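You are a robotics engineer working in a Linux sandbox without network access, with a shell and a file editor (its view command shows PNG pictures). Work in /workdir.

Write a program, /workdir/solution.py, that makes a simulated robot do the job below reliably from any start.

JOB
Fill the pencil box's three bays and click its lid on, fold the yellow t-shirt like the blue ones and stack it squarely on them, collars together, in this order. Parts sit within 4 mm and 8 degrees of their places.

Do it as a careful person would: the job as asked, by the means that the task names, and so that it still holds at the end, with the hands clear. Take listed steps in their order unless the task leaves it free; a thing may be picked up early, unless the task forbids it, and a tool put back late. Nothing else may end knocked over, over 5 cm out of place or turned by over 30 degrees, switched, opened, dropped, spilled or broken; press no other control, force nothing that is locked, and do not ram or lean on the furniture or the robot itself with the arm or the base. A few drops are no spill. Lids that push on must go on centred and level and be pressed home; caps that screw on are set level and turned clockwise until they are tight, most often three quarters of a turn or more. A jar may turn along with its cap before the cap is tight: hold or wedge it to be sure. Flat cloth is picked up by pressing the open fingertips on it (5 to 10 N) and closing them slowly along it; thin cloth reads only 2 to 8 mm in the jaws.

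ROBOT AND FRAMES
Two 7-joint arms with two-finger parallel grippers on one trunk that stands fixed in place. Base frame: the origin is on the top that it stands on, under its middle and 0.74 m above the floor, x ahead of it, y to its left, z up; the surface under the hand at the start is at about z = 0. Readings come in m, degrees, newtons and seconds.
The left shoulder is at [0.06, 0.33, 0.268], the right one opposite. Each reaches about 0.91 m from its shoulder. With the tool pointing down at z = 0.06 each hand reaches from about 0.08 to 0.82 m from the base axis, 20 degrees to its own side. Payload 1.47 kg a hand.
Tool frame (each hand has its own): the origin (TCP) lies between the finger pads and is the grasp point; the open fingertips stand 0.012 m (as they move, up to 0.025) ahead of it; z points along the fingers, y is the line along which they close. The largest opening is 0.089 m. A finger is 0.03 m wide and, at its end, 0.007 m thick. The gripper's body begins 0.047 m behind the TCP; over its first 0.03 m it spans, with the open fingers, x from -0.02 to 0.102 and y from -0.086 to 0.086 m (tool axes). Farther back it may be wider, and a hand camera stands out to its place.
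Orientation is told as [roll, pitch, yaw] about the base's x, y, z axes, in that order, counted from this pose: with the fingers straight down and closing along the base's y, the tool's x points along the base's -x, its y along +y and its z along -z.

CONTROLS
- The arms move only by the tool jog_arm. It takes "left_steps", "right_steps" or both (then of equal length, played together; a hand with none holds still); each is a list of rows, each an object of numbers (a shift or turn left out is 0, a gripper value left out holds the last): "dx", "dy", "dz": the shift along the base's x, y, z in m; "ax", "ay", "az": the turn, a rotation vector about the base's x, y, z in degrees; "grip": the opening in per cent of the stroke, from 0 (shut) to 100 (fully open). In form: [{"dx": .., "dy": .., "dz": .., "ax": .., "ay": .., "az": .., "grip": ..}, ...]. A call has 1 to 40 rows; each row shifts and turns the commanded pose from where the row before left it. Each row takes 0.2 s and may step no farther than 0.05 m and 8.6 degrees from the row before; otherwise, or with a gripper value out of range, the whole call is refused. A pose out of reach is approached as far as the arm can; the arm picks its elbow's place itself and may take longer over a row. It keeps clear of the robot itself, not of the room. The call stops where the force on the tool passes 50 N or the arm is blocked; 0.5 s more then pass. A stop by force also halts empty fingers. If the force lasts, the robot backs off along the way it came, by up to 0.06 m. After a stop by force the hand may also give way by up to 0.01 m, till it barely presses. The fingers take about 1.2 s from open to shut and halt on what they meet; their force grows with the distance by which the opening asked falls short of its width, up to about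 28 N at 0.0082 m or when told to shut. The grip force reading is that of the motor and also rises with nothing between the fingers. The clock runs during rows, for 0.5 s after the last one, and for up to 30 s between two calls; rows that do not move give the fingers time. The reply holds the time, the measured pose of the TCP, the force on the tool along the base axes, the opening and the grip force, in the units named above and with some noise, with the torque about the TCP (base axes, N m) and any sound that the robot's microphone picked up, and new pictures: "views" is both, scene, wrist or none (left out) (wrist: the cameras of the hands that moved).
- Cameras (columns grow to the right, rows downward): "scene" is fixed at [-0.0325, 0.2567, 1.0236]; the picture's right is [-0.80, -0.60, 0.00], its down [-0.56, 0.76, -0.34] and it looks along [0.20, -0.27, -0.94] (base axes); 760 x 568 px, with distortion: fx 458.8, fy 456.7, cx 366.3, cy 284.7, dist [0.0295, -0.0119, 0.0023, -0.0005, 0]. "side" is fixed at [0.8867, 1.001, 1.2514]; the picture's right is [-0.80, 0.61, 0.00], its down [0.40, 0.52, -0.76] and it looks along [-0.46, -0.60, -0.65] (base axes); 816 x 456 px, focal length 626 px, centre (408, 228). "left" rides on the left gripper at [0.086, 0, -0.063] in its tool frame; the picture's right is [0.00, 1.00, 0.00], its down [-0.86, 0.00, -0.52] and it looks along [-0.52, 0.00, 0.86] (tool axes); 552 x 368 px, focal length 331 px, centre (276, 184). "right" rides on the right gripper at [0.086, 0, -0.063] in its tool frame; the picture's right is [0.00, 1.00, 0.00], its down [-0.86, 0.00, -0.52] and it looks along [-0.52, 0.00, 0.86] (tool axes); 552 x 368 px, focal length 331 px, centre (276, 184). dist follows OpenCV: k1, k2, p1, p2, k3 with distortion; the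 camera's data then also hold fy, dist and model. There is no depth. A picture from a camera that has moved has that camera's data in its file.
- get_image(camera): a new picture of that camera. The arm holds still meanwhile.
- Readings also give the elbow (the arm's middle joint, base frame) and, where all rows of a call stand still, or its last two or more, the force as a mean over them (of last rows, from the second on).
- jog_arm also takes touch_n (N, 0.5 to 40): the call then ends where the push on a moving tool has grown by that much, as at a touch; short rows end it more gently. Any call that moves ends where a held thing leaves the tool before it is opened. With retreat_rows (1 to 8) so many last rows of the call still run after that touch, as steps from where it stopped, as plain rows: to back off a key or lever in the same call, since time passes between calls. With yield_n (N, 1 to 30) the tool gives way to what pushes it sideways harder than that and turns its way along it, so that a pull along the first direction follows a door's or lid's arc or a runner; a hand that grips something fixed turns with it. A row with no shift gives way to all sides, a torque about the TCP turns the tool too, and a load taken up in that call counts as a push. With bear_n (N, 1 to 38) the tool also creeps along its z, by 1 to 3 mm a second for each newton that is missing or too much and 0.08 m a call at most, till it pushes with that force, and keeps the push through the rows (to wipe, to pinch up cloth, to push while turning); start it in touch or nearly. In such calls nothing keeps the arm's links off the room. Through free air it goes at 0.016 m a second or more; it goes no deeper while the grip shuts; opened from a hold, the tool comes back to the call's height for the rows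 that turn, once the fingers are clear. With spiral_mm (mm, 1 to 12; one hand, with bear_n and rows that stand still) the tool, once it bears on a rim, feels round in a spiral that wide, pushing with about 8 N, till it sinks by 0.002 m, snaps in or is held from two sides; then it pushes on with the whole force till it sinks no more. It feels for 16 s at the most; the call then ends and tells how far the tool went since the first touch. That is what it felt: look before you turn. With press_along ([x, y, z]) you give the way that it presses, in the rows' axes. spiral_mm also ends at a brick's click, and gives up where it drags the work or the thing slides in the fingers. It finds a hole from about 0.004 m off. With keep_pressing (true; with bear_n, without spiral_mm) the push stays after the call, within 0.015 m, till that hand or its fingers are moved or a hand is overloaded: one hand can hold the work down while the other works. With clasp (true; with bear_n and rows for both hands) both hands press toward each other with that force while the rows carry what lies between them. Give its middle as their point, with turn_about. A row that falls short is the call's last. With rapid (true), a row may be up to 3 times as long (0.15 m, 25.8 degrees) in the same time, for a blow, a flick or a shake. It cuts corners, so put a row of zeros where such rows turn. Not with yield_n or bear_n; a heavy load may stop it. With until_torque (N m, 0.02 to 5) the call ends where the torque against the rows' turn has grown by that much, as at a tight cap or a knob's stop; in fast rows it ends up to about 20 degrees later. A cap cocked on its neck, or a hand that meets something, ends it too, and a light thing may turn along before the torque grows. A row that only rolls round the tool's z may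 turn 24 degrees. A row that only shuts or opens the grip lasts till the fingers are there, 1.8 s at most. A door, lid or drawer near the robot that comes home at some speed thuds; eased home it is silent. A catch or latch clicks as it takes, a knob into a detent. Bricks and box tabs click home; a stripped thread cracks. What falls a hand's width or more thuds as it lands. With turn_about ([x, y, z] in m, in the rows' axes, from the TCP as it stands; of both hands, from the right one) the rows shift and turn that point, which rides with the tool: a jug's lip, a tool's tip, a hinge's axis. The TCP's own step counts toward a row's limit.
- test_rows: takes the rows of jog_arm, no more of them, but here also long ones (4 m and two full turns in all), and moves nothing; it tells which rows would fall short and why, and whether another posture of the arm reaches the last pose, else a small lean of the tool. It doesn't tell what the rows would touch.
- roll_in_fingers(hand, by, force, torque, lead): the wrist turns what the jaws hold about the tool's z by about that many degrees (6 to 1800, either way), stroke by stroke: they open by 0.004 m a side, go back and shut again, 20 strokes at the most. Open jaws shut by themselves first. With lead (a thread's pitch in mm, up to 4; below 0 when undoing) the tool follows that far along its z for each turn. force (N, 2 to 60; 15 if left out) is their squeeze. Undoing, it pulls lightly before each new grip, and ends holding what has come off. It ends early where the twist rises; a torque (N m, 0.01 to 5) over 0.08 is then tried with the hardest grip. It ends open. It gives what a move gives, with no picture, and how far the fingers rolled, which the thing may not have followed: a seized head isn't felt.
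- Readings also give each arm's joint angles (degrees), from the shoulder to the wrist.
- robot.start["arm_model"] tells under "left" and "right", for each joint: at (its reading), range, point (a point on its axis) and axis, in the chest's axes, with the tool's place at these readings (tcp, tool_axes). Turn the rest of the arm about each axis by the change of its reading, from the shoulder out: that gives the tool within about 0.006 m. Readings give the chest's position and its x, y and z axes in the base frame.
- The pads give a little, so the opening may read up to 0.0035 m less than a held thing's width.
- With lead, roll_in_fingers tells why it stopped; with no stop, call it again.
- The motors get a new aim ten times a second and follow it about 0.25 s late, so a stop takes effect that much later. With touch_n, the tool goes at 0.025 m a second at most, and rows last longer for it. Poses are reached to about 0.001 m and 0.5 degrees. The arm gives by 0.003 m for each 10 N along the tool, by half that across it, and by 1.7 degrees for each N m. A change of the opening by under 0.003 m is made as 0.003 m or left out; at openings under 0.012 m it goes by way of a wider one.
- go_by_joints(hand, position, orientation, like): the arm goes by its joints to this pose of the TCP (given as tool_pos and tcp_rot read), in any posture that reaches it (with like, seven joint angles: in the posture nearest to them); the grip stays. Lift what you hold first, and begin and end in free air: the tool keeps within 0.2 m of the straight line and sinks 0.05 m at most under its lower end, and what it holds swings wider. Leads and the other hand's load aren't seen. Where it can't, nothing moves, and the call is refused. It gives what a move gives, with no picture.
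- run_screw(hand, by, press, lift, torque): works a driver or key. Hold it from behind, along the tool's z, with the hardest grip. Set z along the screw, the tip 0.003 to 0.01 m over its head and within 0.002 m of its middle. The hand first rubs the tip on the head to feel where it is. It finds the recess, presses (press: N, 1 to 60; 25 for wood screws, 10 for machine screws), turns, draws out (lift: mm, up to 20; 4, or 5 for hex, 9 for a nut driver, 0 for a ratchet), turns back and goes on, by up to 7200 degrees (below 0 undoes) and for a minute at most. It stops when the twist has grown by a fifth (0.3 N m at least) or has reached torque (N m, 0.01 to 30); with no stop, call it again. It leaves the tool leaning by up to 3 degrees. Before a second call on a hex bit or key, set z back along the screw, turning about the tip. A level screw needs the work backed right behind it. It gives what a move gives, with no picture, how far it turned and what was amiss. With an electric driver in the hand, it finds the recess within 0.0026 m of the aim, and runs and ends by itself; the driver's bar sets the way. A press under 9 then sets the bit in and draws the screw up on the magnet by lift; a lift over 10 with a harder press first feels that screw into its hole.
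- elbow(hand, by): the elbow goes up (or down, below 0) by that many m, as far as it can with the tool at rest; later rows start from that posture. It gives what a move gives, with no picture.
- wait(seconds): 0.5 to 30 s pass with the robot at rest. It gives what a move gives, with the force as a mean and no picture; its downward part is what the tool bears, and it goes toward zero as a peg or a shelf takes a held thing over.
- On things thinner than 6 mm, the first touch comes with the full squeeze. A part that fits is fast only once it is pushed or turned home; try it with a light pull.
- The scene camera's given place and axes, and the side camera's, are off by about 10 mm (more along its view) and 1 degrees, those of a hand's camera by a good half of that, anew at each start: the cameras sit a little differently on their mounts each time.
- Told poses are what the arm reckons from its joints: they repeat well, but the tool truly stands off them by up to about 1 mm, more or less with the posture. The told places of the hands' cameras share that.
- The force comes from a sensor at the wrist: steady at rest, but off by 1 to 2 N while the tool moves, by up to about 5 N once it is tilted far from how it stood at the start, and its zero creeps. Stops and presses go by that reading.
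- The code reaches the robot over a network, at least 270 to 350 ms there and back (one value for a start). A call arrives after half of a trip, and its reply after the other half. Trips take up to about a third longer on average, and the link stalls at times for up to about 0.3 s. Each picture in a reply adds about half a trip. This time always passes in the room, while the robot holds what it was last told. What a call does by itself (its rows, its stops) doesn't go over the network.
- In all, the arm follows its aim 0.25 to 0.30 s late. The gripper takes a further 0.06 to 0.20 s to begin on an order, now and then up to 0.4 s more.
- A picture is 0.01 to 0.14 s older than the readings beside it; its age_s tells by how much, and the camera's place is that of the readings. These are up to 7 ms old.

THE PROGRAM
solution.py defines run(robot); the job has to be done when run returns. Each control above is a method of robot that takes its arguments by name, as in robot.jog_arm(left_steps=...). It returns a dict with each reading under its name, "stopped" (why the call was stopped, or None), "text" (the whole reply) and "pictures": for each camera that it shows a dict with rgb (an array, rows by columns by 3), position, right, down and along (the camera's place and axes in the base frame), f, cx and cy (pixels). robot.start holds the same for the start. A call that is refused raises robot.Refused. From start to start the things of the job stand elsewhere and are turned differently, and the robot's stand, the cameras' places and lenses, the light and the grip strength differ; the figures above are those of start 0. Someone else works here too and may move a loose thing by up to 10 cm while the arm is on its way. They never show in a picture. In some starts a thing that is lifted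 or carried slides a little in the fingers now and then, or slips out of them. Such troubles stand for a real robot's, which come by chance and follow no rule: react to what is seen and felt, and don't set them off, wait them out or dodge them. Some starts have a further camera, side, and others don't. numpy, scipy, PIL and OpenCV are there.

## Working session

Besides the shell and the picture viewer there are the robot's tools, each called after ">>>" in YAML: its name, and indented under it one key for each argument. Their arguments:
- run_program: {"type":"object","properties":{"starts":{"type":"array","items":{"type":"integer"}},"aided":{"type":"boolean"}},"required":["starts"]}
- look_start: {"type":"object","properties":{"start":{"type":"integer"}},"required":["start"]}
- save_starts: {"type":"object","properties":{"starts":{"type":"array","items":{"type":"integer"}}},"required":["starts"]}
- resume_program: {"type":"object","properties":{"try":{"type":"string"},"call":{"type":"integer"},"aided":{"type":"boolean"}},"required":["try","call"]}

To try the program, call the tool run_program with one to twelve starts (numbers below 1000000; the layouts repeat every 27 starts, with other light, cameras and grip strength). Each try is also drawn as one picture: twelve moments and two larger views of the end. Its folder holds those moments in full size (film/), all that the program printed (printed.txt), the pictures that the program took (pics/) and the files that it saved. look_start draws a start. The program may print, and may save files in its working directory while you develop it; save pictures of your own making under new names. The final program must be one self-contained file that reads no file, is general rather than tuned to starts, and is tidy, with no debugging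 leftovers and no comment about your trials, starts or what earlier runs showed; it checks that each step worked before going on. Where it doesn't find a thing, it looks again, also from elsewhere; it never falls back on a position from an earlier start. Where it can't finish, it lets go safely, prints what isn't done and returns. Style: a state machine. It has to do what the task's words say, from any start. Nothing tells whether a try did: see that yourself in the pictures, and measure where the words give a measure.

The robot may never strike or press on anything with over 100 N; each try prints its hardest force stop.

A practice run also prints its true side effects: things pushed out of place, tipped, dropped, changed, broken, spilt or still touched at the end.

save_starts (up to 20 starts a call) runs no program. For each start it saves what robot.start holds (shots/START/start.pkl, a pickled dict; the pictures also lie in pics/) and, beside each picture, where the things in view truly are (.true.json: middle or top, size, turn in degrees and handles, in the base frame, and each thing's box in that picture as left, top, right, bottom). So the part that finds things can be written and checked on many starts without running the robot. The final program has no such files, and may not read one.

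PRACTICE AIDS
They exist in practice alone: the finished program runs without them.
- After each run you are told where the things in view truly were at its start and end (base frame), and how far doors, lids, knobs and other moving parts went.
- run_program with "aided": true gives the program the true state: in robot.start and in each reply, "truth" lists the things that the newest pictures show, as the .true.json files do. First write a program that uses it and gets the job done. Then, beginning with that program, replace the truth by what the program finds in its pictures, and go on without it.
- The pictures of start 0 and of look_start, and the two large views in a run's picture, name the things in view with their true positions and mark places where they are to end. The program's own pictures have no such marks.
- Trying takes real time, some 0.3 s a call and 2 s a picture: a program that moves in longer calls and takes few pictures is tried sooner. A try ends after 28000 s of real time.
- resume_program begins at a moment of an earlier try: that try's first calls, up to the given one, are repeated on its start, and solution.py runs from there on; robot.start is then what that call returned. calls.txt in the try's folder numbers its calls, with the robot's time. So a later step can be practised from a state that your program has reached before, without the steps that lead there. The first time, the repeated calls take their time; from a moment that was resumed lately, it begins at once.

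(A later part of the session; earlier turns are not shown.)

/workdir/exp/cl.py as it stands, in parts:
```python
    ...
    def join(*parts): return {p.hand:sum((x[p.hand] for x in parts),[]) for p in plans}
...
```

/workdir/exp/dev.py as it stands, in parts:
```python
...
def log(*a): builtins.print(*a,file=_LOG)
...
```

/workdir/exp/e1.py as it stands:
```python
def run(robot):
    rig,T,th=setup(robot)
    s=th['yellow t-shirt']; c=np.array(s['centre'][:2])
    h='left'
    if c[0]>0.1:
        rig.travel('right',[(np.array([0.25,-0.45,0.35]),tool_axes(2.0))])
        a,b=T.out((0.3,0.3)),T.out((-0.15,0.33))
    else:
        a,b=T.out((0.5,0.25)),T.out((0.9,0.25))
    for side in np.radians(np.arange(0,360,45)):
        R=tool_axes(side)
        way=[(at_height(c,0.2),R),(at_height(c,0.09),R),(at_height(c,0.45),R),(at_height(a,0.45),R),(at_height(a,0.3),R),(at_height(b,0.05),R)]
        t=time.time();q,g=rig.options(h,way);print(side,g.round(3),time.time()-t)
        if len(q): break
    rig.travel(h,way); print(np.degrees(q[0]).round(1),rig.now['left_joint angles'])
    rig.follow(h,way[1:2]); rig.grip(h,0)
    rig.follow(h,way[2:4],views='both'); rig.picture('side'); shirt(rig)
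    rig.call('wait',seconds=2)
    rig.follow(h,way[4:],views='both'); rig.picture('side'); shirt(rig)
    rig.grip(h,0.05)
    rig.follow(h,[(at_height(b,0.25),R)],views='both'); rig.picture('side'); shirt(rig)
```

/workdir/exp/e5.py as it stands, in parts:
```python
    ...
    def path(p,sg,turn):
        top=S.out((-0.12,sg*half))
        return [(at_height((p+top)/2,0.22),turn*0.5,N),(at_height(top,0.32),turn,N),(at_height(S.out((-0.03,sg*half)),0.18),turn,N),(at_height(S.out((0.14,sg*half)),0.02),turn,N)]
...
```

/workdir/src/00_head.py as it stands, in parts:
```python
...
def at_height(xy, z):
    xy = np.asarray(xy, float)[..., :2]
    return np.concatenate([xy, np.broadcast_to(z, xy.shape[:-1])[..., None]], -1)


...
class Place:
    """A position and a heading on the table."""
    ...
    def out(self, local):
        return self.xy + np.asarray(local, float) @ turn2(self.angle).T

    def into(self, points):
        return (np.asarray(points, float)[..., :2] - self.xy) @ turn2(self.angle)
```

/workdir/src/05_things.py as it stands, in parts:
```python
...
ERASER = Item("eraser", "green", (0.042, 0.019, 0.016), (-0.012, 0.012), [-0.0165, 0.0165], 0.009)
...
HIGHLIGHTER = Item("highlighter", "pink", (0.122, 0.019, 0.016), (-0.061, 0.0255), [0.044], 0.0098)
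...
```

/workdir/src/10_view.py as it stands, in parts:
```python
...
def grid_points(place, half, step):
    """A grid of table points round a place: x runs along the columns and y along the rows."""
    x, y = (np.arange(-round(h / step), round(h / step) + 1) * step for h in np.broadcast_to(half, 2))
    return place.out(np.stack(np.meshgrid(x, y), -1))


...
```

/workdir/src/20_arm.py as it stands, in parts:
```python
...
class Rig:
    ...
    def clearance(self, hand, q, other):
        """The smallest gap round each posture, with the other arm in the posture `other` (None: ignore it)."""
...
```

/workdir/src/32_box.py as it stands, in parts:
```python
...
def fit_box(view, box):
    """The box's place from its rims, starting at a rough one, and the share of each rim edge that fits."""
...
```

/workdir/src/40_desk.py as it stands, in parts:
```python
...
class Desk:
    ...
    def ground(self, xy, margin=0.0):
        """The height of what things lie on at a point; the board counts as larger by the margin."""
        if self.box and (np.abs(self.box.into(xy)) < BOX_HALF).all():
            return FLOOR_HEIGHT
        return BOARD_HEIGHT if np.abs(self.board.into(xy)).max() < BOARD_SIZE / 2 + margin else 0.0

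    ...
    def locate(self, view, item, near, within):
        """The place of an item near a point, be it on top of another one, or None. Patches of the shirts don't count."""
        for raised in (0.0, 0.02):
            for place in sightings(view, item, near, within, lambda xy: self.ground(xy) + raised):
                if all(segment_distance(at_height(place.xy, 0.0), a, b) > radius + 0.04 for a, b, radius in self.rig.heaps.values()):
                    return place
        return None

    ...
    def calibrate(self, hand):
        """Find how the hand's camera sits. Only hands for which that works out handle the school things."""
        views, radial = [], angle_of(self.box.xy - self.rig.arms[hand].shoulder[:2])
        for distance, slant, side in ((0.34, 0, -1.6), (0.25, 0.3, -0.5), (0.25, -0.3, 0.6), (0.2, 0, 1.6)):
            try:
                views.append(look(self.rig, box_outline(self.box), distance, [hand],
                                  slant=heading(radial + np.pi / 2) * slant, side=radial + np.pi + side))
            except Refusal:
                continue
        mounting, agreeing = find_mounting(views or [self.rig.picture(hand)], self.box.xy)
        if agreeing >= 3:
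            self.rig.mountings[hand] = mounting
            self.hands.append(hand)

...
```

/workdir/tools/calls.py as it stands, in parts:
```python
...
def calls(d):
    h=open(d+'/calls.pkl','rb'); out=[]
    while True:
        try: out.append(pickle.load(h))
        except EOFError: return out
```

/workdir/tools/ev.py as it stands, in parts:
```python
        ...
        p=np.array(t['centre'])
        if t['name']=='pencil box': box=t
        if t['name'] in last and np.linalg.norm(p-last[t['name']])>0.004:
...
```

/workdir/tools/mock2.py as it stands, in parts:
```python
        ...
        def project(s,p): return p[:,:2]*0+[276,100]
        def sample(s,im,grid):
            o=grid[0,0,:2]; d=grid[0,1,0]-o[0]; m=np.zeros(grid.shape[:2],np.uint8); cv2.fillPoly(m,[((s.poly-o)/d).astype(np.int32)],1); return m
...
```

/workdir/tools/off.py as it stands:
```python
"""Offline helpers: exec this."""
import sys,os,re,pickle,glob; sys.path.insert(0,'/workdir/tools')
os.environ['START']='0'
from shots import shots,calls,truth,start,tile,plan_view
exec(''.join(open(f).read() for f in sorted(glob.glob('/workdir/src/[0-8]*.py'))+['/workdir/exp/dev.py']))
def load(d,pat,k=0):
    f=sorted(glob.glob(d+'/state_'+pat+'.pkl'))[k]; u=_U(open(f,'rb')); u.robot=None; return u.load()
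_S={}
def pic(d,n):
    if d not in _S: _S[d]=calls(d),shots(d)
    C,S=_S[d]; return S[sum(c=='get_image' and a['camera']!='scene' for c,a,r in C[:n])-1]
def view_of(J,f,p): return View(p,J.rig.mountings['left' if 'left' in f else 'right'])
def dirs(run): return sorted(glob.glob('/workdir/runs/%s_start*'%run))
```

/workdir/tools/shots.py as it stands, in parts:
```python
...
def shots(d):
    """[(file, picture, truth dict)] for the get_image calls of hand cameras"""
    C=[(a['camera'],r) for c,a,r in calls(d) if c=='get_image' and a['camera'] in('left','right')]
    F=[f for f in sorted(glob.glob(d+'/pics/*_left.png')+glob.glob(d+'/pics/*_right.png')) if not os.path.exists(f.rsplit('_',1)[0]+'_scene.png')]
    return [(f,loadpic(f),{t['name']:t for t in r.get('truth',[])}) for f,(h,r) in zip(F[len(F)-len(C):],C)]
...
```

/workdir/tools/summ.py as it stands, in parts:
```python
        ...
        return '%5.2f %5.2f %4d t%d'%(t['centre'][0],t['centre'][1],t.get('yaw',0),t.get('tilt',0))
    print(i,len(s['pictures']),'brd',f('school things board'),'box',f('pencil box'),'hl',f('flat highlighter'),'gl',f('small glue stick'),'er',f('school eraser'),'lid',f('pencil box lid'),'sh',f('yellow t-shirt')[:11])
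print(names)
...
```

View /workdir/view/a.png

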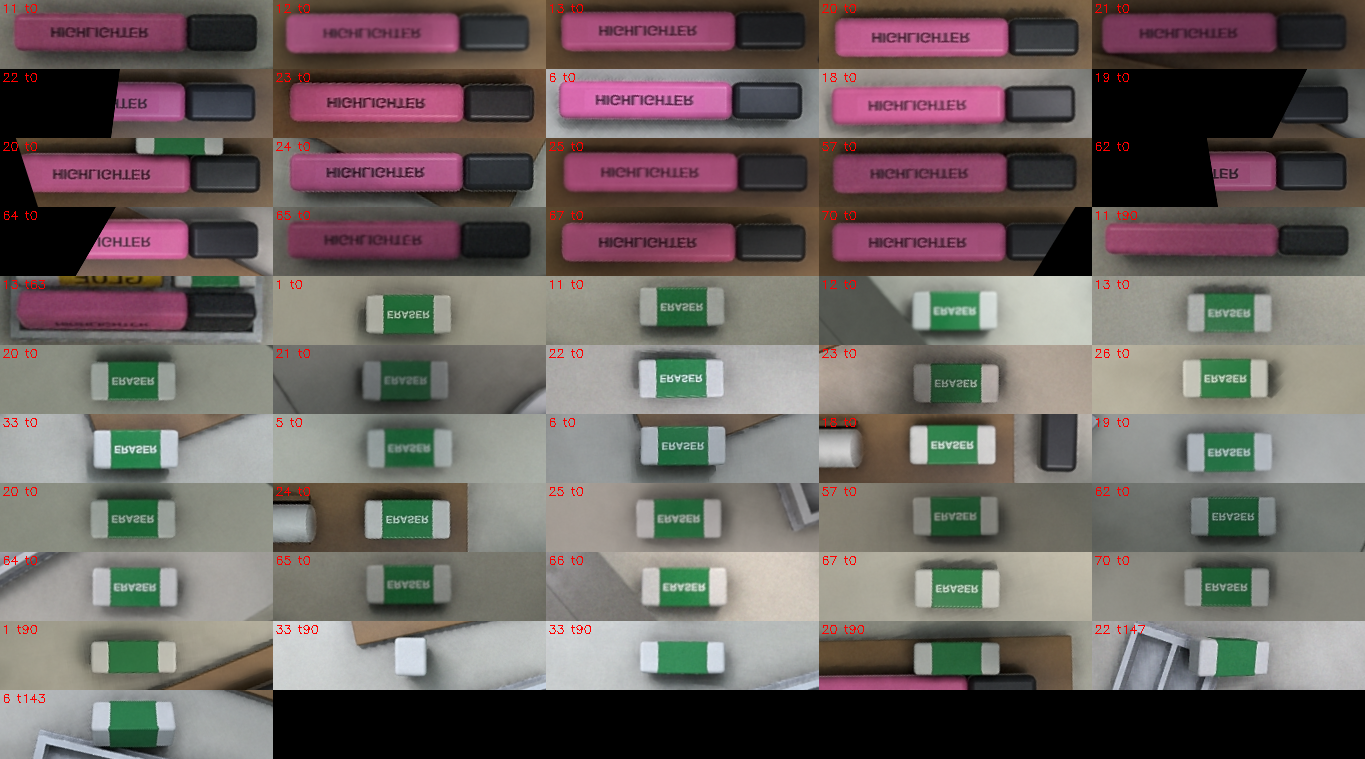

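```bash
cd /workdir && cat > /tmp/t7.py <<'EOF'
exec(open('/workdir/tools/off.py').read())
d='/workdir/runs/028_start33'; C=calls(d); J=load(d,'*_fill'); rig=J.rig; B=J.desk.bench
for k in range(222,228):
    c,a,r=C[k]
    if 'right_joint angles' in r:
        q=np.radians(r['right_joint angles']); ql=np.radians(r['left_joint angles'])
        print(k,c,a.get('hand'),np.round(a.get('like',[])),r['right_joint angles'],'elbow',B.into(r['right_elbow']),r['right_elbow'][2],'tcp',B.into(r['right_tool_pos']),'gap',rig.clearance('right',q[None],ql),(r['stopped'] or '')[:60])
print('shoulder',B.into(rig.arms['right'].shoulder))
d='/workdir/runs/028_start21'; J=load(d,'*_fill'); print({h:m*1000 for h,m in J.rig.mountings.items()})
for f in sorted(glob.glob(d+'/state_*')): print(os.path.basename(f),end=' ')
print()
for f,p,T in shots(d):
    v=view_of(J,f,p); t=T.get('pencil box')
    if t and v.position[2]<0.36:
        tb=Place(t['centre'],np.radians(t['yaw'])); b,sh=fit_box(v,tb)
        e=T.get('school eraser'); s=e and J.desk.locate(v,ERASER,np.array(e['centre'][:2]),0.13)
        print(f[-14:],'z %.2f'%v.position[2],'box',(b.xy-tb.xy)*1000 if sh.sum()>6 else None,round(sh.sum(),1),'eraser',s and (s.xy-e['centre'][:2])*1000)
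    if int(os.path.basename(f)[:3])>180: break
for s in (20,21,23):
    L=open('/workdir/runs/028_start%d/log.txt'%s).read(); print('\n'.join(l[:170] for l in L[L.index('STATE press'):].split('\n')[4:10]))
EOF
python3 /tmp/t7.py
```

```text
223 go_by_joints left [ 88. -27. -70. 102. -25.  88. -96.] [22.6, -17.6, 107.3, 80.4, -2.8, 118.8, 158.8] elbow [0.253 0.632] 0.5429 tcp [0.55  0.553] gap [0.064] 
224 go_by_joints right [ 51. -21.  76.  94.  -3. 145. 148.] [49.1, -24.4, 75.7, 93.9, -3.4, 145.1, 143.4] elbow [0.21  0.667] 0.5401 tcp [0.383 0.573] gap [0.031] 
225 go_by_joints right [ 65. -24.  60. 101.  -3. 159. 140.] [62.2, -26.4, 61.3, 100.6, -5.0, 158.2, 136.0] elbow [0.179 0.672] 0.5421 tcp [0.31  0.594] gap [0.027] 
226 jog_arm None [] [50.1, -38.5, 64.8, 101.6, -13.1, 156.3, 113.2] elbow [0.199 0.723] 0.5113 tcp [0.31  0.592] gap [-0.027] stopped in row 1 (right hand): the arm was blocked (upper ar
227 go_by_joints left [ 75. -32. -18. 124.   5.  64. -34.] [50.1, -38.5, 64.7, 101.6, -13.1, 156.3, 113.2] elbow [0.199 0.723] 0.5113 tcp [0.31  0.592] gap [-0.027] 
shoulder [0.167 0.555]
{'left': array([ 2.115, -7.401, 16.021,  0.185, -1.451, 23.715]), 'right': array([ 1.992,  1.119,  3.757,  0.555,  2.47 , -7.714])}
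state_000_survey.pkl state_003_overview.pkl state_007_calibrate.pkl state_034_overview.pkl state_041_fill.pkl state_062_overview.pkl state_066_fill.pkl state_134_overview.pkl state_137_fill.pkl state_180_fill.pkl state_199_overview.pkl state_202_fill.pkl state_231_overview.pkl state_235_fill.pkl state_275_fill.pkl state_294_overview.pkl state_298_fill.pkl state_338_check_bays.pkl state_338_fill.pkl state_342_cover.pkl state_363_overview.pkl state_367_check_bays.pkl state_367_fill.pkl state_391_overview.pkl state_395_check_bays.pkl state_395_fill.pkl state_407_cover.pkl state_448_press.pkl 
/002_right.png z 0.34 box None 0.0 eraser None
s/014_left.png z 0.33 box [0.733 1.913] 12.2 eraser None
s/017_left.png z 0.23 box [1.566 1.309] 12.1 eraser None
s/021_left.png z 0.23 box [1.413 1.4  ] 12.0 eraser None
s/024_left.png z 0.21 box [0.998 1.572] 12.0 eraser None
/034_right.png z 0.26 box [ 1.552 -0.617] 12.1 eraser None
/038_right.png z 0.26 box [ 1.36  -0.319] 12.0 eraser None
/042_right.png z 0.22 box [ 1.665 -0.566] 12.0 eraser None
/056_right.png z 0.20 box None 0.0 eraser [ 1.41  -0.566]
/060_right.png z 0.22 box [ 1.584 -0.461] 12.1 eraser None
/067_right.png z 0.14 box None 0.0 eraser [ 0.049 -0.291]
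s/086_left.png z 0.18 box None 0.0 eraser [1.366 1.65 ]
s/089_left.png z 0.19 box [0.969 2.088] 11.9 eraser None
s/097_left.png z 0.15 box None 0.0 eraser [1.17  0.597]
s/111_left.png z 0.15 box [ 1.564 -0.722] 8.3 eraser None
s/168_left.png z 0.17 box None 0.0 eraser [-0.015  0.791]
s/171_left.png z 0.19 box [0.798 1.77 ] 12.1 eraser None
s/177_left.png z 0.15 box None 0.0 eraser [0.064 0.324]
s/190_left.png z 0.15 box [ 1.497 -0.978] 8.3 eraser None
  #429 jog_arm real 1.6 (1046) t=743.8  ('r', [0.3046, 0.0343, 0.067], [0.0, 0.6, 0.0], 0.0)
  #430 jog_arm real 3.7 (1049) t=746.5 stopped in row 9 (right hand): the force on the tool changed by as much as was asked; the  ('r', [0.3044, 0.035, 0.0556], [-0.1, 0.
HEARD 430 snap
  #431 jog_arm real 5.4 (1055) t=749.5  ('r', [0.3073, 0.0388, 0.0547], [-3.6, -3.7, 29.2], 0.0)
  #432 jog_arm real 2.0 (1057) t=750.6  ('r', [0.3067, 0.0377, 0.0554], [1.5, 2.0, 7.4], 0.0)
  #433 jog_arm real 2.6 (1060) t=752.0 stopped in row 2 (right hand): the force on the tool changed by as much as was asked; the  ('r', [0.3066, 0.0373, 0.0556], [-0.5, 0
  #451 jog_arm real 1.6 (1100) t=749.9  ('r', [0.34, 0.0497, 0.0677], [-0.3, -0.5, 0.4], 0.0)
  #452 jog_arm real 3.4 (1103) t=752.5 stopped in row 9 (right hand): the force on the tool changed by as much as was asked; the  ('r', [0.3404, 0.0497, 0.0553], [0.0, -0
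  #453 jog_arm real 5.5 (1109) t=755.4  ('r', [0.3431, 0.0534, 0.0536], [-3.6, -6.6, 28.9], 0.0)
HEARD 453 snap
  #454 jog_arm real 2.2 (1111) t=756.5  ('r', [0.3424, 0.0525, 0.054], [1.3, 1.8, 8.3], 0.0)
  #455 jog_arm real 2.1 (1113) t=757.8 stopped in row 2 (right hand): the force on the tool changed by as much as was asked; the  ('r', [0.3421, 0.0522, 0.0542], [-0.4, -
  #480 jog_arm real 1.4 (1173) t=842.8  ('r', [0.3064, 0.0872, 0.0667], [-0.1, -0.5, -0.8], 0.0)
  #481 jog_arm real 3.0 (1176) t=845.3 stopped in row 8 (right hand): the force on the tool changed by as much as was asked; the  ('r', [0.3069, 0.0879, 0.0558], [0.1, -0
  #482 jog_arm real 5.1 (1182) t=848.2  ('r', [0.3099, 0.0934, 0.0538], [-3.1, -6.3, 30.2], 0.0)
HEARD 482 snap
  #483 jog_arm real 2.0 (1184) t=849.3  ('r', [0.3096, 0.0924, 0.0542], [2.5, 2.5, 10.0], 0.0)
  #484 jog_arm real 2.2 (1186) t=850.7 stopped in row 2 (right hand): the force on the tool changed by as much as was asked; the  ('r', [0.3094, 0.0921, 0.0545], [-0.4, -
```

```bash
cd /workdir && grep -c "was refused" runs/02[34]*/log.txt | awk -F: '{s+=$2} END {print s}'; grep -h -A1 "was refused" runs/02[34]*/log.txt | grep -c jog_arm; cat > /tmp/t8.py <<'EOF'
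exec(open('/workdir/tools/off.py').read())
R={}
def label(view,item,place,z):
    strips=[grid_points(Place(place.out((np.mean(item.band), y)), place.angle), (np.ptp(item.band) * 0.28, 0.001), 0.0005) for y in (0,0.0052,-0.0052)]
    mid,*sides=(np.log(view.sample(view.balanced, at_height(s, z)).mean((0,1))+0.02) for s in strips)
    return np.abs(np.mean(sides,0)-mid).max(), np.abs(np.array(sides)-mid).max(1).min()
for d in dirs('028')+dirs('024')+dirs('023'):
    J=load(d,'*_fill')
    for f,p,T in shots(d)[:70]:
        if 'scene' in f or not T or p['position'][2]>0.26: continue
        v=view_of(J,f,p)
        for nm,item in (('school eraser',ERASER),('flat highlighter',HIGHLIGHTER)):
            t=T.get(nm)
            if not t or t['centre'][2]>0.02: continue
            px=v.project(np.array(t['centre']))
            if abs(px[0]-276)>40 or abs(px[1]-160)>60: continue
            s=J.desk.locate(v,item,np.array(t['centre'][:2]),0.13)
            if s: R.setdefault((nm,int(round(t['tilt']/45))*45),[]).append(label(v,item,s,J.desk.ground(s.xy)+item.height))
for k in sorted(R):
    a=np.array(R[k]); print(k,len(a),[np.percentile(a[:,i],[0,10,50,90,100]).round(2) for i in (0,1)])
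EOF
python3 /tmp/t8.py
```

```text
7
2
('flat highlighter', 0) 205 [array([0.24, 0.28, 0.32, 0.36, 0.39]), array([0.19, 0.25, 0.3 , 0.35, 0.39])]
('flat highlighter', 45) 8 [array([0.03, 0.03, 0.06, 0.11, 0.11]), array([0.02, 0.02, 0.09, 0.17, 0.18])]
('flat highlighter', 90) 33 [array([0.01, 0.01, 0.02, 0.05, 0.19]), array([0.02, 0.03, 0.07, 0.14, 0.15])]
('school eraser', 0) 105 [array([0.01, 0.85, 1.13, 1.3 , 1.4 ]), array([0.01, 0.8 , 1.08, 1.28, 1.38])]
('school eraser', 45) 2 [array([0.31, 0.31, 0.32, 0.32, 0.32]), array([0.25, 0.25, 0.26, 0.26, 0.26])]
('school eraser', 90) 58 [array([0.  , 0.  , 0.01, 0.02, 0.04]), array([0.  , 0.  , 0.01, 0.05, 0.14])]
('school eraser', 135) 4 [array([0.01, 0.01, 0.13, 0.26, 0.26]), array([0.01, 0.01, 0.01, 0.05, 0.07])]
('school eraser', 180) 5 [array([0.01, 0.01, 0.02, 0.06, 0.07]), array([0.01, 0.01, 0.01, 0.04, 0.05])]
```

```bash
cd /workdir && cat src/05_things.py src/40_desk.py
```

```text
# ---------------------------------------------------------------- the things of the job

class Item:
    """A rigid thing: its size, the stretch along it that has its colour, the middles of its plain ends, and how it is held."""

    def __init__(self, name, colour, size, band, ends, grip_height, rounding=0.001):
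        self.name, self.colour, self.band, self.ends, self.grip_height = name, colour, band, ends, grip_height
        (self.length, self.width, self.height), self.rounding = size, rounding
        self.span, self.overhang, self.hold, self.most_lean = self.width, self.length / 2, Place((0, 0), 0), np.radians(27)
        self.grips = [self, *self.awkward_grips()]

    def awkward_grips(self):
        """The same item as it may be held in a tight corner: low and with a steep lean, also near an end or by both ends."""
        across = [(self.width, self.length * (0.5 + abs(f)), Place((self.length * f, 0), 0)) for f in (0, 0.36, -0.36)]
        by_ends = [(self.length, self.width / 2 + abs(y), Place((0, y), np.pi / 2)) for y in (0, 0.012, -0.012)]
        for way in across + by_ends * (self.length < 0.08):
            twin = copy(self)
            twin.span, twin.overhang, twin.hold, twin.most_lean, twin.grip_height = *way, np.radians(53), 0.003
            yield twin

    def held_at(self, place):
        """Where the hand holds the item if that lies at a place, headed along the fingers' flats."""
        return Place(place.out(self.hold.xy), place.angle + self.hold.angle)

    def footprint(self, place):
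        return place.out(SQUARE * [self.length / 2, self.width / 2])

    def distance(self, place, points):
        return np.linalg.norm(np.maximum(np.abs(place.into(points)) - [self.length / 2, self.width / 2], 0), axis=-1)

    def coloured_outline(self, place, ground, eye):
        """Points round both ends of the coloured stretch, as far as they face the eye."""
        normals = heading(np.radians(np.arange(2.5, 360, 5))).T
        core = np.array([self.width, self.height]) / 2 - self.rounding
        section = np.sign(normals) * core + normals * self.rounding + (0, ground + self.height / 2)
        along, across = place.into(eye)
        facing = (((across, eye[2]) - section) * normals).sum(1) > 0
        points = np.array([(x, *point) for x in self.band
                           for point in section[facing | (abs(x) >= self.length / 2 and along / x > 1)]])
        return at_height(place.out(points[:, :2]), points[:, 2])


ERASER = Item("eraser", "green", (0.042, 0.019, 0.016), (-0.012, 0.012), [-0.0165, 0.0165], 0.009)
GLUE = Item("glue stick", "glue", (0.075, 0.019, 0.019), (-0.0375, 0.0155), [0.027], 0.0062, 0.0095)
HIGHLIGHTER = Item("highlighter", "pink", (0.122, 0.019, 0.016), (-0.061, 0.0255), [0.044], 0.0098)
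ITEMS = [ERASER, GLUE, HIGHLIGHTER]
LID = Item("lid", "teal", (0.141, 0.058, 0.026), (-0.0705, 0.0705), [], 0.011)
BOARD_SIZE, BOARD_HEIGHT = 0.17, 0.006

# The pencil box in its own frame: its heights, and each bay as (least x, least y, greatest x, greatest y).
RIM_HEIGHT, FLOOR_HEIGHT, CLOSED_HEIGHT = 0.014, 0.003, 0.029
BOX_HALF = np.array([0.0675, 0.0262])
BAYS = {"highlighter": (-0.0628, 0.0016, 0.0628, 0.0224), "eraser": (0.0184, -0.0224, 0.0628, -0.0016),
        "glue stick": (-0.0628, -0.0224, 0.0143, -0.0016)}


# ---------------------------------------------------------------- filling and closing the pencil box

def holding_pose(item, xy, side, lean, bottom):
    """The tool's pose when it holds an item at a point, with the item's underside at the height bottom."""
    drawn_back = np.interp(item.span, [0.035, 0.05, 0.065, 0.089], [-0.001, 0.001, 0.004, 0.011])
    return tip_pose(at_height(xy, bottom + item.grip_height - drawn_back), side, (heading(side) * lean).T)


class Desk:
    """Knows where the school things lie, and moves them."""
    HOVER = 0.075

    def __init__(self, rig, bench, board):
        self.rig, self.bench, self.board = rig, bench, board
        self.box = self.overview = None
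        self.places = {}
        self.hands = []  # those whose cameras are calibrated
        self.seated = set()
        self.foiled = {}  # the grips that have failed, and where their items lay then
        self.holding = None

    def ground(self, xy, margin=0.0):
        """The height of what things lie on at a point; the board counts as larger by the margin."""
        if self.box and (np.abs(self.box.into(xy)) < BOX_HALF).all():
            return FLOOR_HEIGHT
        return BOARD_HEIGHT if np.abs(self.board.into(xy)).max() < BOARD_SIZE / 2 + margin else 0.0

    # looking

    def locate(self, view, item, near, within):
        """The place of an item near a point, be it on top of another one, or None. Patches of the shirts don't count."""
        for raised in (0.0, 0.02):
            for place in sightings(view, item, near, within, lambda xy: self.ground(xy) + raised):
                if all(segment_distance(at_height(place.xy, 0.0), a, b) > radius + 0.04 for a, b, radius in self.rig.heaps.values()):
                    return place
        return None

    def tints_bay(self, view, item):
        top = grid_points(bay_of(item, self.box), (item.length / 2, item.width / 2), 0.001)
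        return view.sample(view.mask(item.colour), at_height(top, FLOOR_HEIGHT + item.height)).mean() > 0.06

    def shows_in_bay(self, view, item):
        """Whether a close picture shows the item in its bay; in glare, some of its colour there has to do."""
        bay = bay_of(item, self.box)
        seen = self.locate(view, item, bay.xy, 0.13)
        self.places[item.name] = seen or bay
        return same_place(seen, bay, 0.0035, 12) if seen else self.tints_bay(view, item)

    def box_is_there(self, view):
        """Whether a picture taken past a held thing shows the box's rims, or all its filling, where they were."""
        box, shares = fit_box(view, self.box)
        return shares.sum() > 2.5 and same_place(box, self.box, 0.005, 3) or all(self.tints_bay(view, item) for item in ITEMS)

    def set_box(self, box):
        """A filled box looks much the same either way round, so it keeps the nearer heading."""
        self.box = Place(box.xy, self.box.angle + wrap(box.angle - self.box.angle, np.pi)) if self.seated else box

    def note(self, view, within=0.45):
        """Remember the items that a wide picture shows, and give their names."""
        found = {item.name: place for item in ITEMS + [LID] if (place := self.locate(view, item, self.board.xy, within))}
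        self.places.update(found)
        return set(found)

    def search(self, names):
        """Look over the bench from one place after another till the named things have shown."""
        missing = set(names)
        for offset in ((0, -0.05), (0, -0.18), (0, 0.16), (-0.16, 0), (0.18, -0.05), (0.3, 0.2)):
            try:
                view = look(self.rig, ring(self.board.out(offset), 0.2), 0.45)
            except Refusal:
                continue
            if offset == (0, -0.05) or not self.overview:
                self.overview, self.board = view, find_board(view, self.board.xy) or self.board
            if box := find_box(view, self.board.xy, 0.34):
                self.set_box(box)
                missing.discard("pencil box")
            missing -= self.note(view)
            if not missing:
                return
        missing -= self.note(self.rig.picture("scene"), 0.8)
        if missing:
            raise Setback("nowhere to be seen: " + ", ".join(sorted(missing)))

    def calibrate(self, hand):
        """Find how the hand's camera sits. Only hands for which that works out handle the school things."""
        views, radial = [], angle_of(self.box.xy - self.rig.arms[hand].shoulder[:2])
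        for distance, slant, side in ((0.34, 0, -1.6), (0.25, 0.3, -0.5), (0.25, -0.3, 0.6), (0.2, 0, 1.6)):
            try:
                views.append(look(self.rig, box_outline(self.box), distance, [hand],
                                  slant=heading(radial + np.pi / 2) * slant, side=radial + np.pi + side))
            except Refusal:
                continue
        mounting, agreeing = find_mounting(views or [self.rig.picture(hand)], self.box.xy)
        if agreeing >= 3:
            self.rig.mountings[hand] = mounting
            self.hands.append(hand)

    def close_look(self, hand, item):
        old = self.places.pop(item.name)
        for slant in SLANTS:
            view = look(self.rig, at_height(item.footprint(old), item.height), 0.17 + 0.3 * item.length, [hand], slant=slant)
            if place := self.locate(view, item, old.xy, 0.13):
                self.places[item.name] = place
                break
        if not place or np.linalg.norm(place.xy - old.xy) > 0.025:
            raise Setback("the %s is no longer where it was" % item.name)

    def look_at_box(self, hand, slants=SLANTS):
        old = self.box
        for slant in slants:
            view = look(self.rig, box_outline(old), 0.2, [hand], slant=slant)
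            unmoved, shares = fit_box(view, old)
            box = unmoved if self.seated and shares.sum() > 8 else find_box(view, old.xy, 0.04)
            if box and np.linalg.norm(box.xy - old.xy) < 0.03:
                self.set_box(box)
                return view
        self.search(["pencil box"])
        raise Setback("the pencil box is no longer where it was")

    def misplaced(self):
        """The names of the items that looks from above don't show in their bays."""
        unproven = ITEMS
        for first in range(len(SLANTS)):
            view = self.look_at_box(self.hands[0], SLANTS[first:] + SLANTS[:first])
            unproven = [item for item in unproven if not self.shows_in_bay(view, item)]
            if not unproven:
                break
        return {item.name for item in unproven}

    # planning

    def plan_move(self, hand, item, target):
        """A way to take an item from where it lies to a place. The tags hold the camera's side and the tool's lean."""
        source = item.held_at(self.places[item.name])
        flips, leans = (g.ravel() for g in np.meshgrid([0, np.pi], np.linspace(-1, 1, 9) * item.most_lean))
        sides = source.angle + flips
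        spots = source.xy - (heading(sides) * leans).T * 0.1
        first = (*holding_pose(item, spots, sides, leans, self.HOVER), 12 * np.abs(leans), np.column_stack([sides, leans]))

        def beside_target(pose, tag):
            turned, across = (g.ravel() for g in np.meshgrid(target.angle + item.hold.angle + np.array([0, np.pi]), [0.085, -0.085]))
            spots = target.out(np.column_stack([0 * across, across]))
            cost = 0.1 * np.abs(wrap(turned - tag[0])) + 3 * np.linalg.norm(spots - source.xy, axis=1)
            return *holding_pose(item, spots, turned, tag[1], self.HOVER), cost, np.column_stack([turned, np.full(4, tag[1])])

        def over(place, bottom, back=0.0):
            return lambda pose, tag: (*holding_pose(item, place.xy - heading(tag[0]) * tag[1] * back, tag[:1], tag[1], bottom),
                                      np.zeros(1), tag[None])

        stages = [over(source, 0.0), over(source, self.HOVER, 0.1), beside_target,
                  over(target, 0.04), over(target, 0.005), over(target, self.HOVER)]
        self.rig.cargo = item.overhang
        plan = self.rig.plan(hand, first, stages)
        if not plan or plan.cost > 2.5:
            plan = self.rig.plan(hand, first, stages, width=40, wild=60) or plan
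        self.rig.cargo = 0.0
        return plan

    def best_hand(self, item, target):
        plans = [plan for hand in self.hands if (plan := self.plan_move(hand, item, target))]
        return min(plans, key=lambda plan: plan.cost).hand if plans else None

    def others(self, item):
        return [other for other in ITEMS + [LID] if other.name != item.name and other.name in self.places]

    def gaps(self, item, spots):
        """How far spots lie from the box, the robot's posts and all the items but this one."""
        return np.min([LID.distance(self.box, spots)] + [other.distance(self.places[other.name], spots) for other in self.others(item)]
                      + [segment_distance(at_height(spots, 0.0), a, b) - radius for a, b, radius in self.rig.posts()], 0)

    def room(self, item, spots):
        """The same, and how far they lie from the bench's edges and from where a post or a heap hinders a hand."""
        along, back = self.bench.into(spots).T
        tall = [segment_distance(at_height(spots, 0.05), a, b) - radius - 0.07
                for a, b, radius in self.rig.posts() + list(self.rig.heaps.values())]
        return np.min([self.gaps(item, spots), along, back, BENCH[2, 1] - back] + tall, 0)

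    def free_places(self, item):
        """Bare, level places for an item, nearest to the box first."""
        spots = grid_points(Place(self.box.xy, self.bench.angle), 0.4, 0.025).reshape(-1, 2)
        off_board = np.linalg.norm(np.maximum(np.abs(self.board.into(spots)) - BOARD_SIZE / 2, 0), axis=1)
        spots = spots[np.minimum(self.room(item, spots), off_board) > item.length / 2 + np.linalg.norm(item.hold.xy) + 0.02]
        spots = spots[np.argsort(np.linalg.norm(spots - self.box.xy, axis=1))]
        return [Place(spot, self.box.angle) for spot in spots[:60:8]]

    def outline(self, item):
        return outline_points(item.footprint(self.places[item.name]), 0.005)[0]

    def crowding(self, item):
        """The share of the ground under the fingertips, opened for an item, that other things take up."""
        spots = list(product(np.linspace(-0.015, 0.015, 7), np.outer([1, -1], item.span / 2 + np.array([0.002, 0.006, 0.01])).ravel()))
        return (self.gaps(item, item.held_at(self.places[item.name]).out(spots)) <= 0).mean()

    def is_covered(self):
        return LID.distance(self.box, self.outline(LID)).min() < 0.003

    def is_foiled(self, item):
        return item in self.foiled and same_place(self.foiled[item], self.places[item.name], 0.008, 10)

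    def lies_handy(self, item):
        """Whether an item lies level and clear of other things."""
        middle, outline = self.ground(self.places[item.name].xy), self.outline(item)
        return max(self.ground(point, 0.003) for point in outline) == middle and self.gaps(item, outline).min() > 0 >= self.crowding(item)

    # handling

    def feel_down(self, hand, depth, force=3.0, step=0.0015):
        """Lower the hand till it touches. Gives how far it sank before the touch."""
        height = self.rig.pose(hand)[0][2]
        self.rig.shift(hand, -UP * depth, step, touch_n=force)
        return height - self.rig.pose(hand)[0][2]

    def feel_top(self, hand, highest):
        """The height of what lies under the shut fingertips; they come back up afterwards."""
        rig, start = self.rig, self.rig.pose(hand)
        rig.grip(hand, 0.0)
        rig.shift(hand, UP * (highest + 0.003 - tip_height(rig.pose(hand))))
        self.feel_down(hand, highest - 0.008)
        top = tip_height(rig.pose(hand))
        rig.follow(hand, [start])
        return top

    def check_held(self, hand, item):
        if not -0.005 < self.rig.width(hand) - item.span < 0.0035:
            raise Setback("the %s is not properly in the fingers" % item.name)

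    def hover(self, plan, item):
        """Bring the hand over an item. Till the fingers hold it, this grip counts as one that fails."""
        self.rig.take_up([plan])
        self.foiled[item] = self.places[item.name]
        self.rig.settle_on(plan.hand, plan.poses[0])

    def pick(self, plan, item, bottom, play, least_bite):
        """Take up an item whose underside is at the height bottom, and carry it to beside its target."""
        rig, hand, bite = self.rig, plan.hand, item.height - item.grip_height
        rig.grip(hand, item.span + play)
        above = plan.poses[1][0] + UP * (bottom + bite + 0.012), plan.poses[1][1]
        rig.settle_on(hand, above)
        if self.feel_down(hand, bite + 0.012, 4.0, 0.003) < least_bite + 0.012:
            raise Setback("something is in the way of the fingers at the %s" % item.name)
        self.holding = hand
        rig.jog({hand: [grip_row(item.span - 0.001), grip_row(0.0), {}]})
        self.check_held(hand, item)
        unhindered(rig.follow(hand, [above, plan.poses[2]], 0.02))
        unhindered(rig.follow(hand, [plan.poses[3]], 0.035))
        self.check_held(hand, item)
        self.foiled.clear()

    def let_go(self, plan, item):
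        self.rig.jog({plan.hand: [{"dz": 0.0007}, grip_row(item.span + 0.006), {}]})
        self.holding = None
        self.rig.follow(plan.hand, [plan.poses[-1]], 0.02)

    def set_down(self):
        """Put what a hand still holds on what lies under it."""
        hand, self.holding = self.holding, None
        if hand and self.rig.width(hand) > 0.005:
            self.feel_down(hand, tip_height(self.rig.pose(hand)), 3.0, 0.004)
            self.rig.grip(hand, self.rig.width(hand) + 0.008)

    def make_room(self, item):
        """Lay an item aside, or else what it lies against; on the bare table it can also be drawn away."""
        outline = self.outline(item)
        neighbours = [other for other in self.others(item)
                      if other.name not in self.seated and other.distance(self.places[other.name], outline).min() < 0.02]
        if any(self.lay_aside(thing) for thing in [item] + neighbours):
            return
        self.foiled.clear()
        if self.ground(self.places[item.name].xy):
            raise Setback("no hand can take the %s" % item.name)
        self.pull_away(item)

    def pull_away(self, item):
        """With the shut fingertips on an item, draw it to where it has more room."""
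        place, outline = self.places[item.name], self.outline(item)
        shifts = heading(place.angle + np.radians(np.arange(0, 360, 30))).T * 0.035
        shift = max(shifts, key=lambda way: sum(np.minimum(self.room(item, outline + way * f), 0.03).sum() for f in (0.5, 1)))
        top = self.ground(place.xy) + item.height
        action = Action(self.rig, [Stroke(place.xy, place.angle, [(place.xy + shift, top, 0.0, None)], 1.0, height=top)])
        action.approach().descend(0.0, [0.03])
        self.feel_down(action.hands[0], 0.034, 2.0, 0.003)
        action.slide(2.5)

    def lay_aside(self, item):
        """Put an item on a bare place with one of the three grips that have most room. False if none of them is left to try."""
        grips = sorted(item.grips[1:], key=self.crowding)
        if sum(map(self.is_foiled, grips)) >= 3:
            return False
        for grip in grips:
            for target in [] if self.is_foiled(grip) else self.free_places(grip):
                if hand := self.best_hand(grip, target):
                    self.foiled[grip] = self.places[item.name]
                    self.close_look(hand, grip)
                    if plan := self.plan_move(hand, grip, target):
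                        self.move_by_feel(plan, grip)
                    return True
        return False

    def move_by_feel(self, plan, item):
        self.hover(plan, item)
        unhindered(self.rig.follow(plan.hand, [(plan.poses[1][0] + UP * (item.height + 0.04), plan.poses[1][1])], opening=0.0))
        self.pick(plan, item, max(self.feel_top(plan.hand, item.height + 0.036) - item.height - 0.002, 0), 0.012, 0.004)
        del self.places[item.name]
        unhindered(self.rig.follow(plan.hand, [plan.poses[4]]))
        self.feel_down(plan.hand, 0.046, 3.0, 0.002)
        self.let_go(plan, item)

    def lower_into_box(self, plan, item):
        """Lower the held item past the box's rims, feeling round a little where it catches on them."""
        rig, hand, bay = self.rig, plan.hand, bay_of(item, self.box)
        rig.settle_on(hand, plan.poses[3])
        if not self.box_is_there(rig.picture(hand)):
            return False
        position, axes = plan.poses[5]
        position = position + UP * (RIM_HEIGHT - 0.002)
        unhindered(rig.follow(hand, [plan.poses[4]]))
        rig.settle_on(hand, (position + UP * 0.012, axes))
        if self.feel_down(hand, 0.012) < 0.0105:
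            return False
        for offset in ((0, 0), (1.6, 0), (-1.6, 0), (0, 1.2), (0, -1.2), (3.4, 0), (-3.4, 0)):
            rig.settle_on(hand, (position + at_height(bay.out(np.array(offset) / 1000) - bay.xy, 0.0), axes))
            self.check_held(hand, item)
            if self.feel_down(hand, 0.0135, 3.0, 0.001) > 0.0052:
                return True
            rig.shift(hand, UP * (position[2] - rig.pose(hand)[0][2]))
        return False

    def put_on_box(self, item):
        """Take an item to its place in or on the box and let go of it there. Gives the hand, which stays over it.

        An item that can't be taken squarely where it lies is only brought to a better place; that gives None."""
        hand = None if self.is_foiled(item) else self.best_hand(item, bay_of(item, self.box))
        if hand:
            self.foiled[item] = self.places[item.name]
            self.close_look(hand, item)
        if not hand or not self.lies_handy(item):
            return self.make_room(item)
        self.look_at_box(hand)
        plan, place = self.plan_move(hand, item, bay_of(item, self.box)), self.places[item.name]
        if not plan:
            return self.make_room(item)
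        self.hover(plan, item)
        if not same_place(self.locate(self.rig.picture(hand), item, place.xy, 0.13) or place, place, 0.006, 12):
            raise Setback("the %s is no longer where it was" % item.name)
        self.pick(plan, item, self.ground(place.xy), 0.008, item.height - item.grip_height - 0.002)
        if not self.lower_into_box(plan, item):
            self.rig.follow(hand, [plan.poses[k] for k in (6, 3, 2)])
            raise Setback("the %s did not go into its place" % item.name)
        self.places[item.name] = bay_of(item, self.box)
        self.let_go(plan, item)
        return hand

    def press_lid(self, along):
        """Press on the lid with shut fingertips. Gives the height of its top afterwards."""
        rig = self.rig
        action = Action(rig, [Stroke(self.box.out((along, 0)), self.box.angle, [], 1.5, height=CLOSED_HEIGHT)])
        action.approach().descend(0.0, [0.014])
        hand = action.hands[0]
        self.feel_down(hand, 0.02, 3.0, 0.002)
        action.jog([{}] * 10, bear_n=30, press_along=DOWN)
        rig.shift(hand, UP * (CLOSED_HEIGHT + 0.01 - tip_height(rig.pose(hand))))
        self.feel_down(hand, 0.016, 2.0, 0.001)
        top = tip_height(rig.pose(hand))
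        action.withdraw(action.last)
        return top
```

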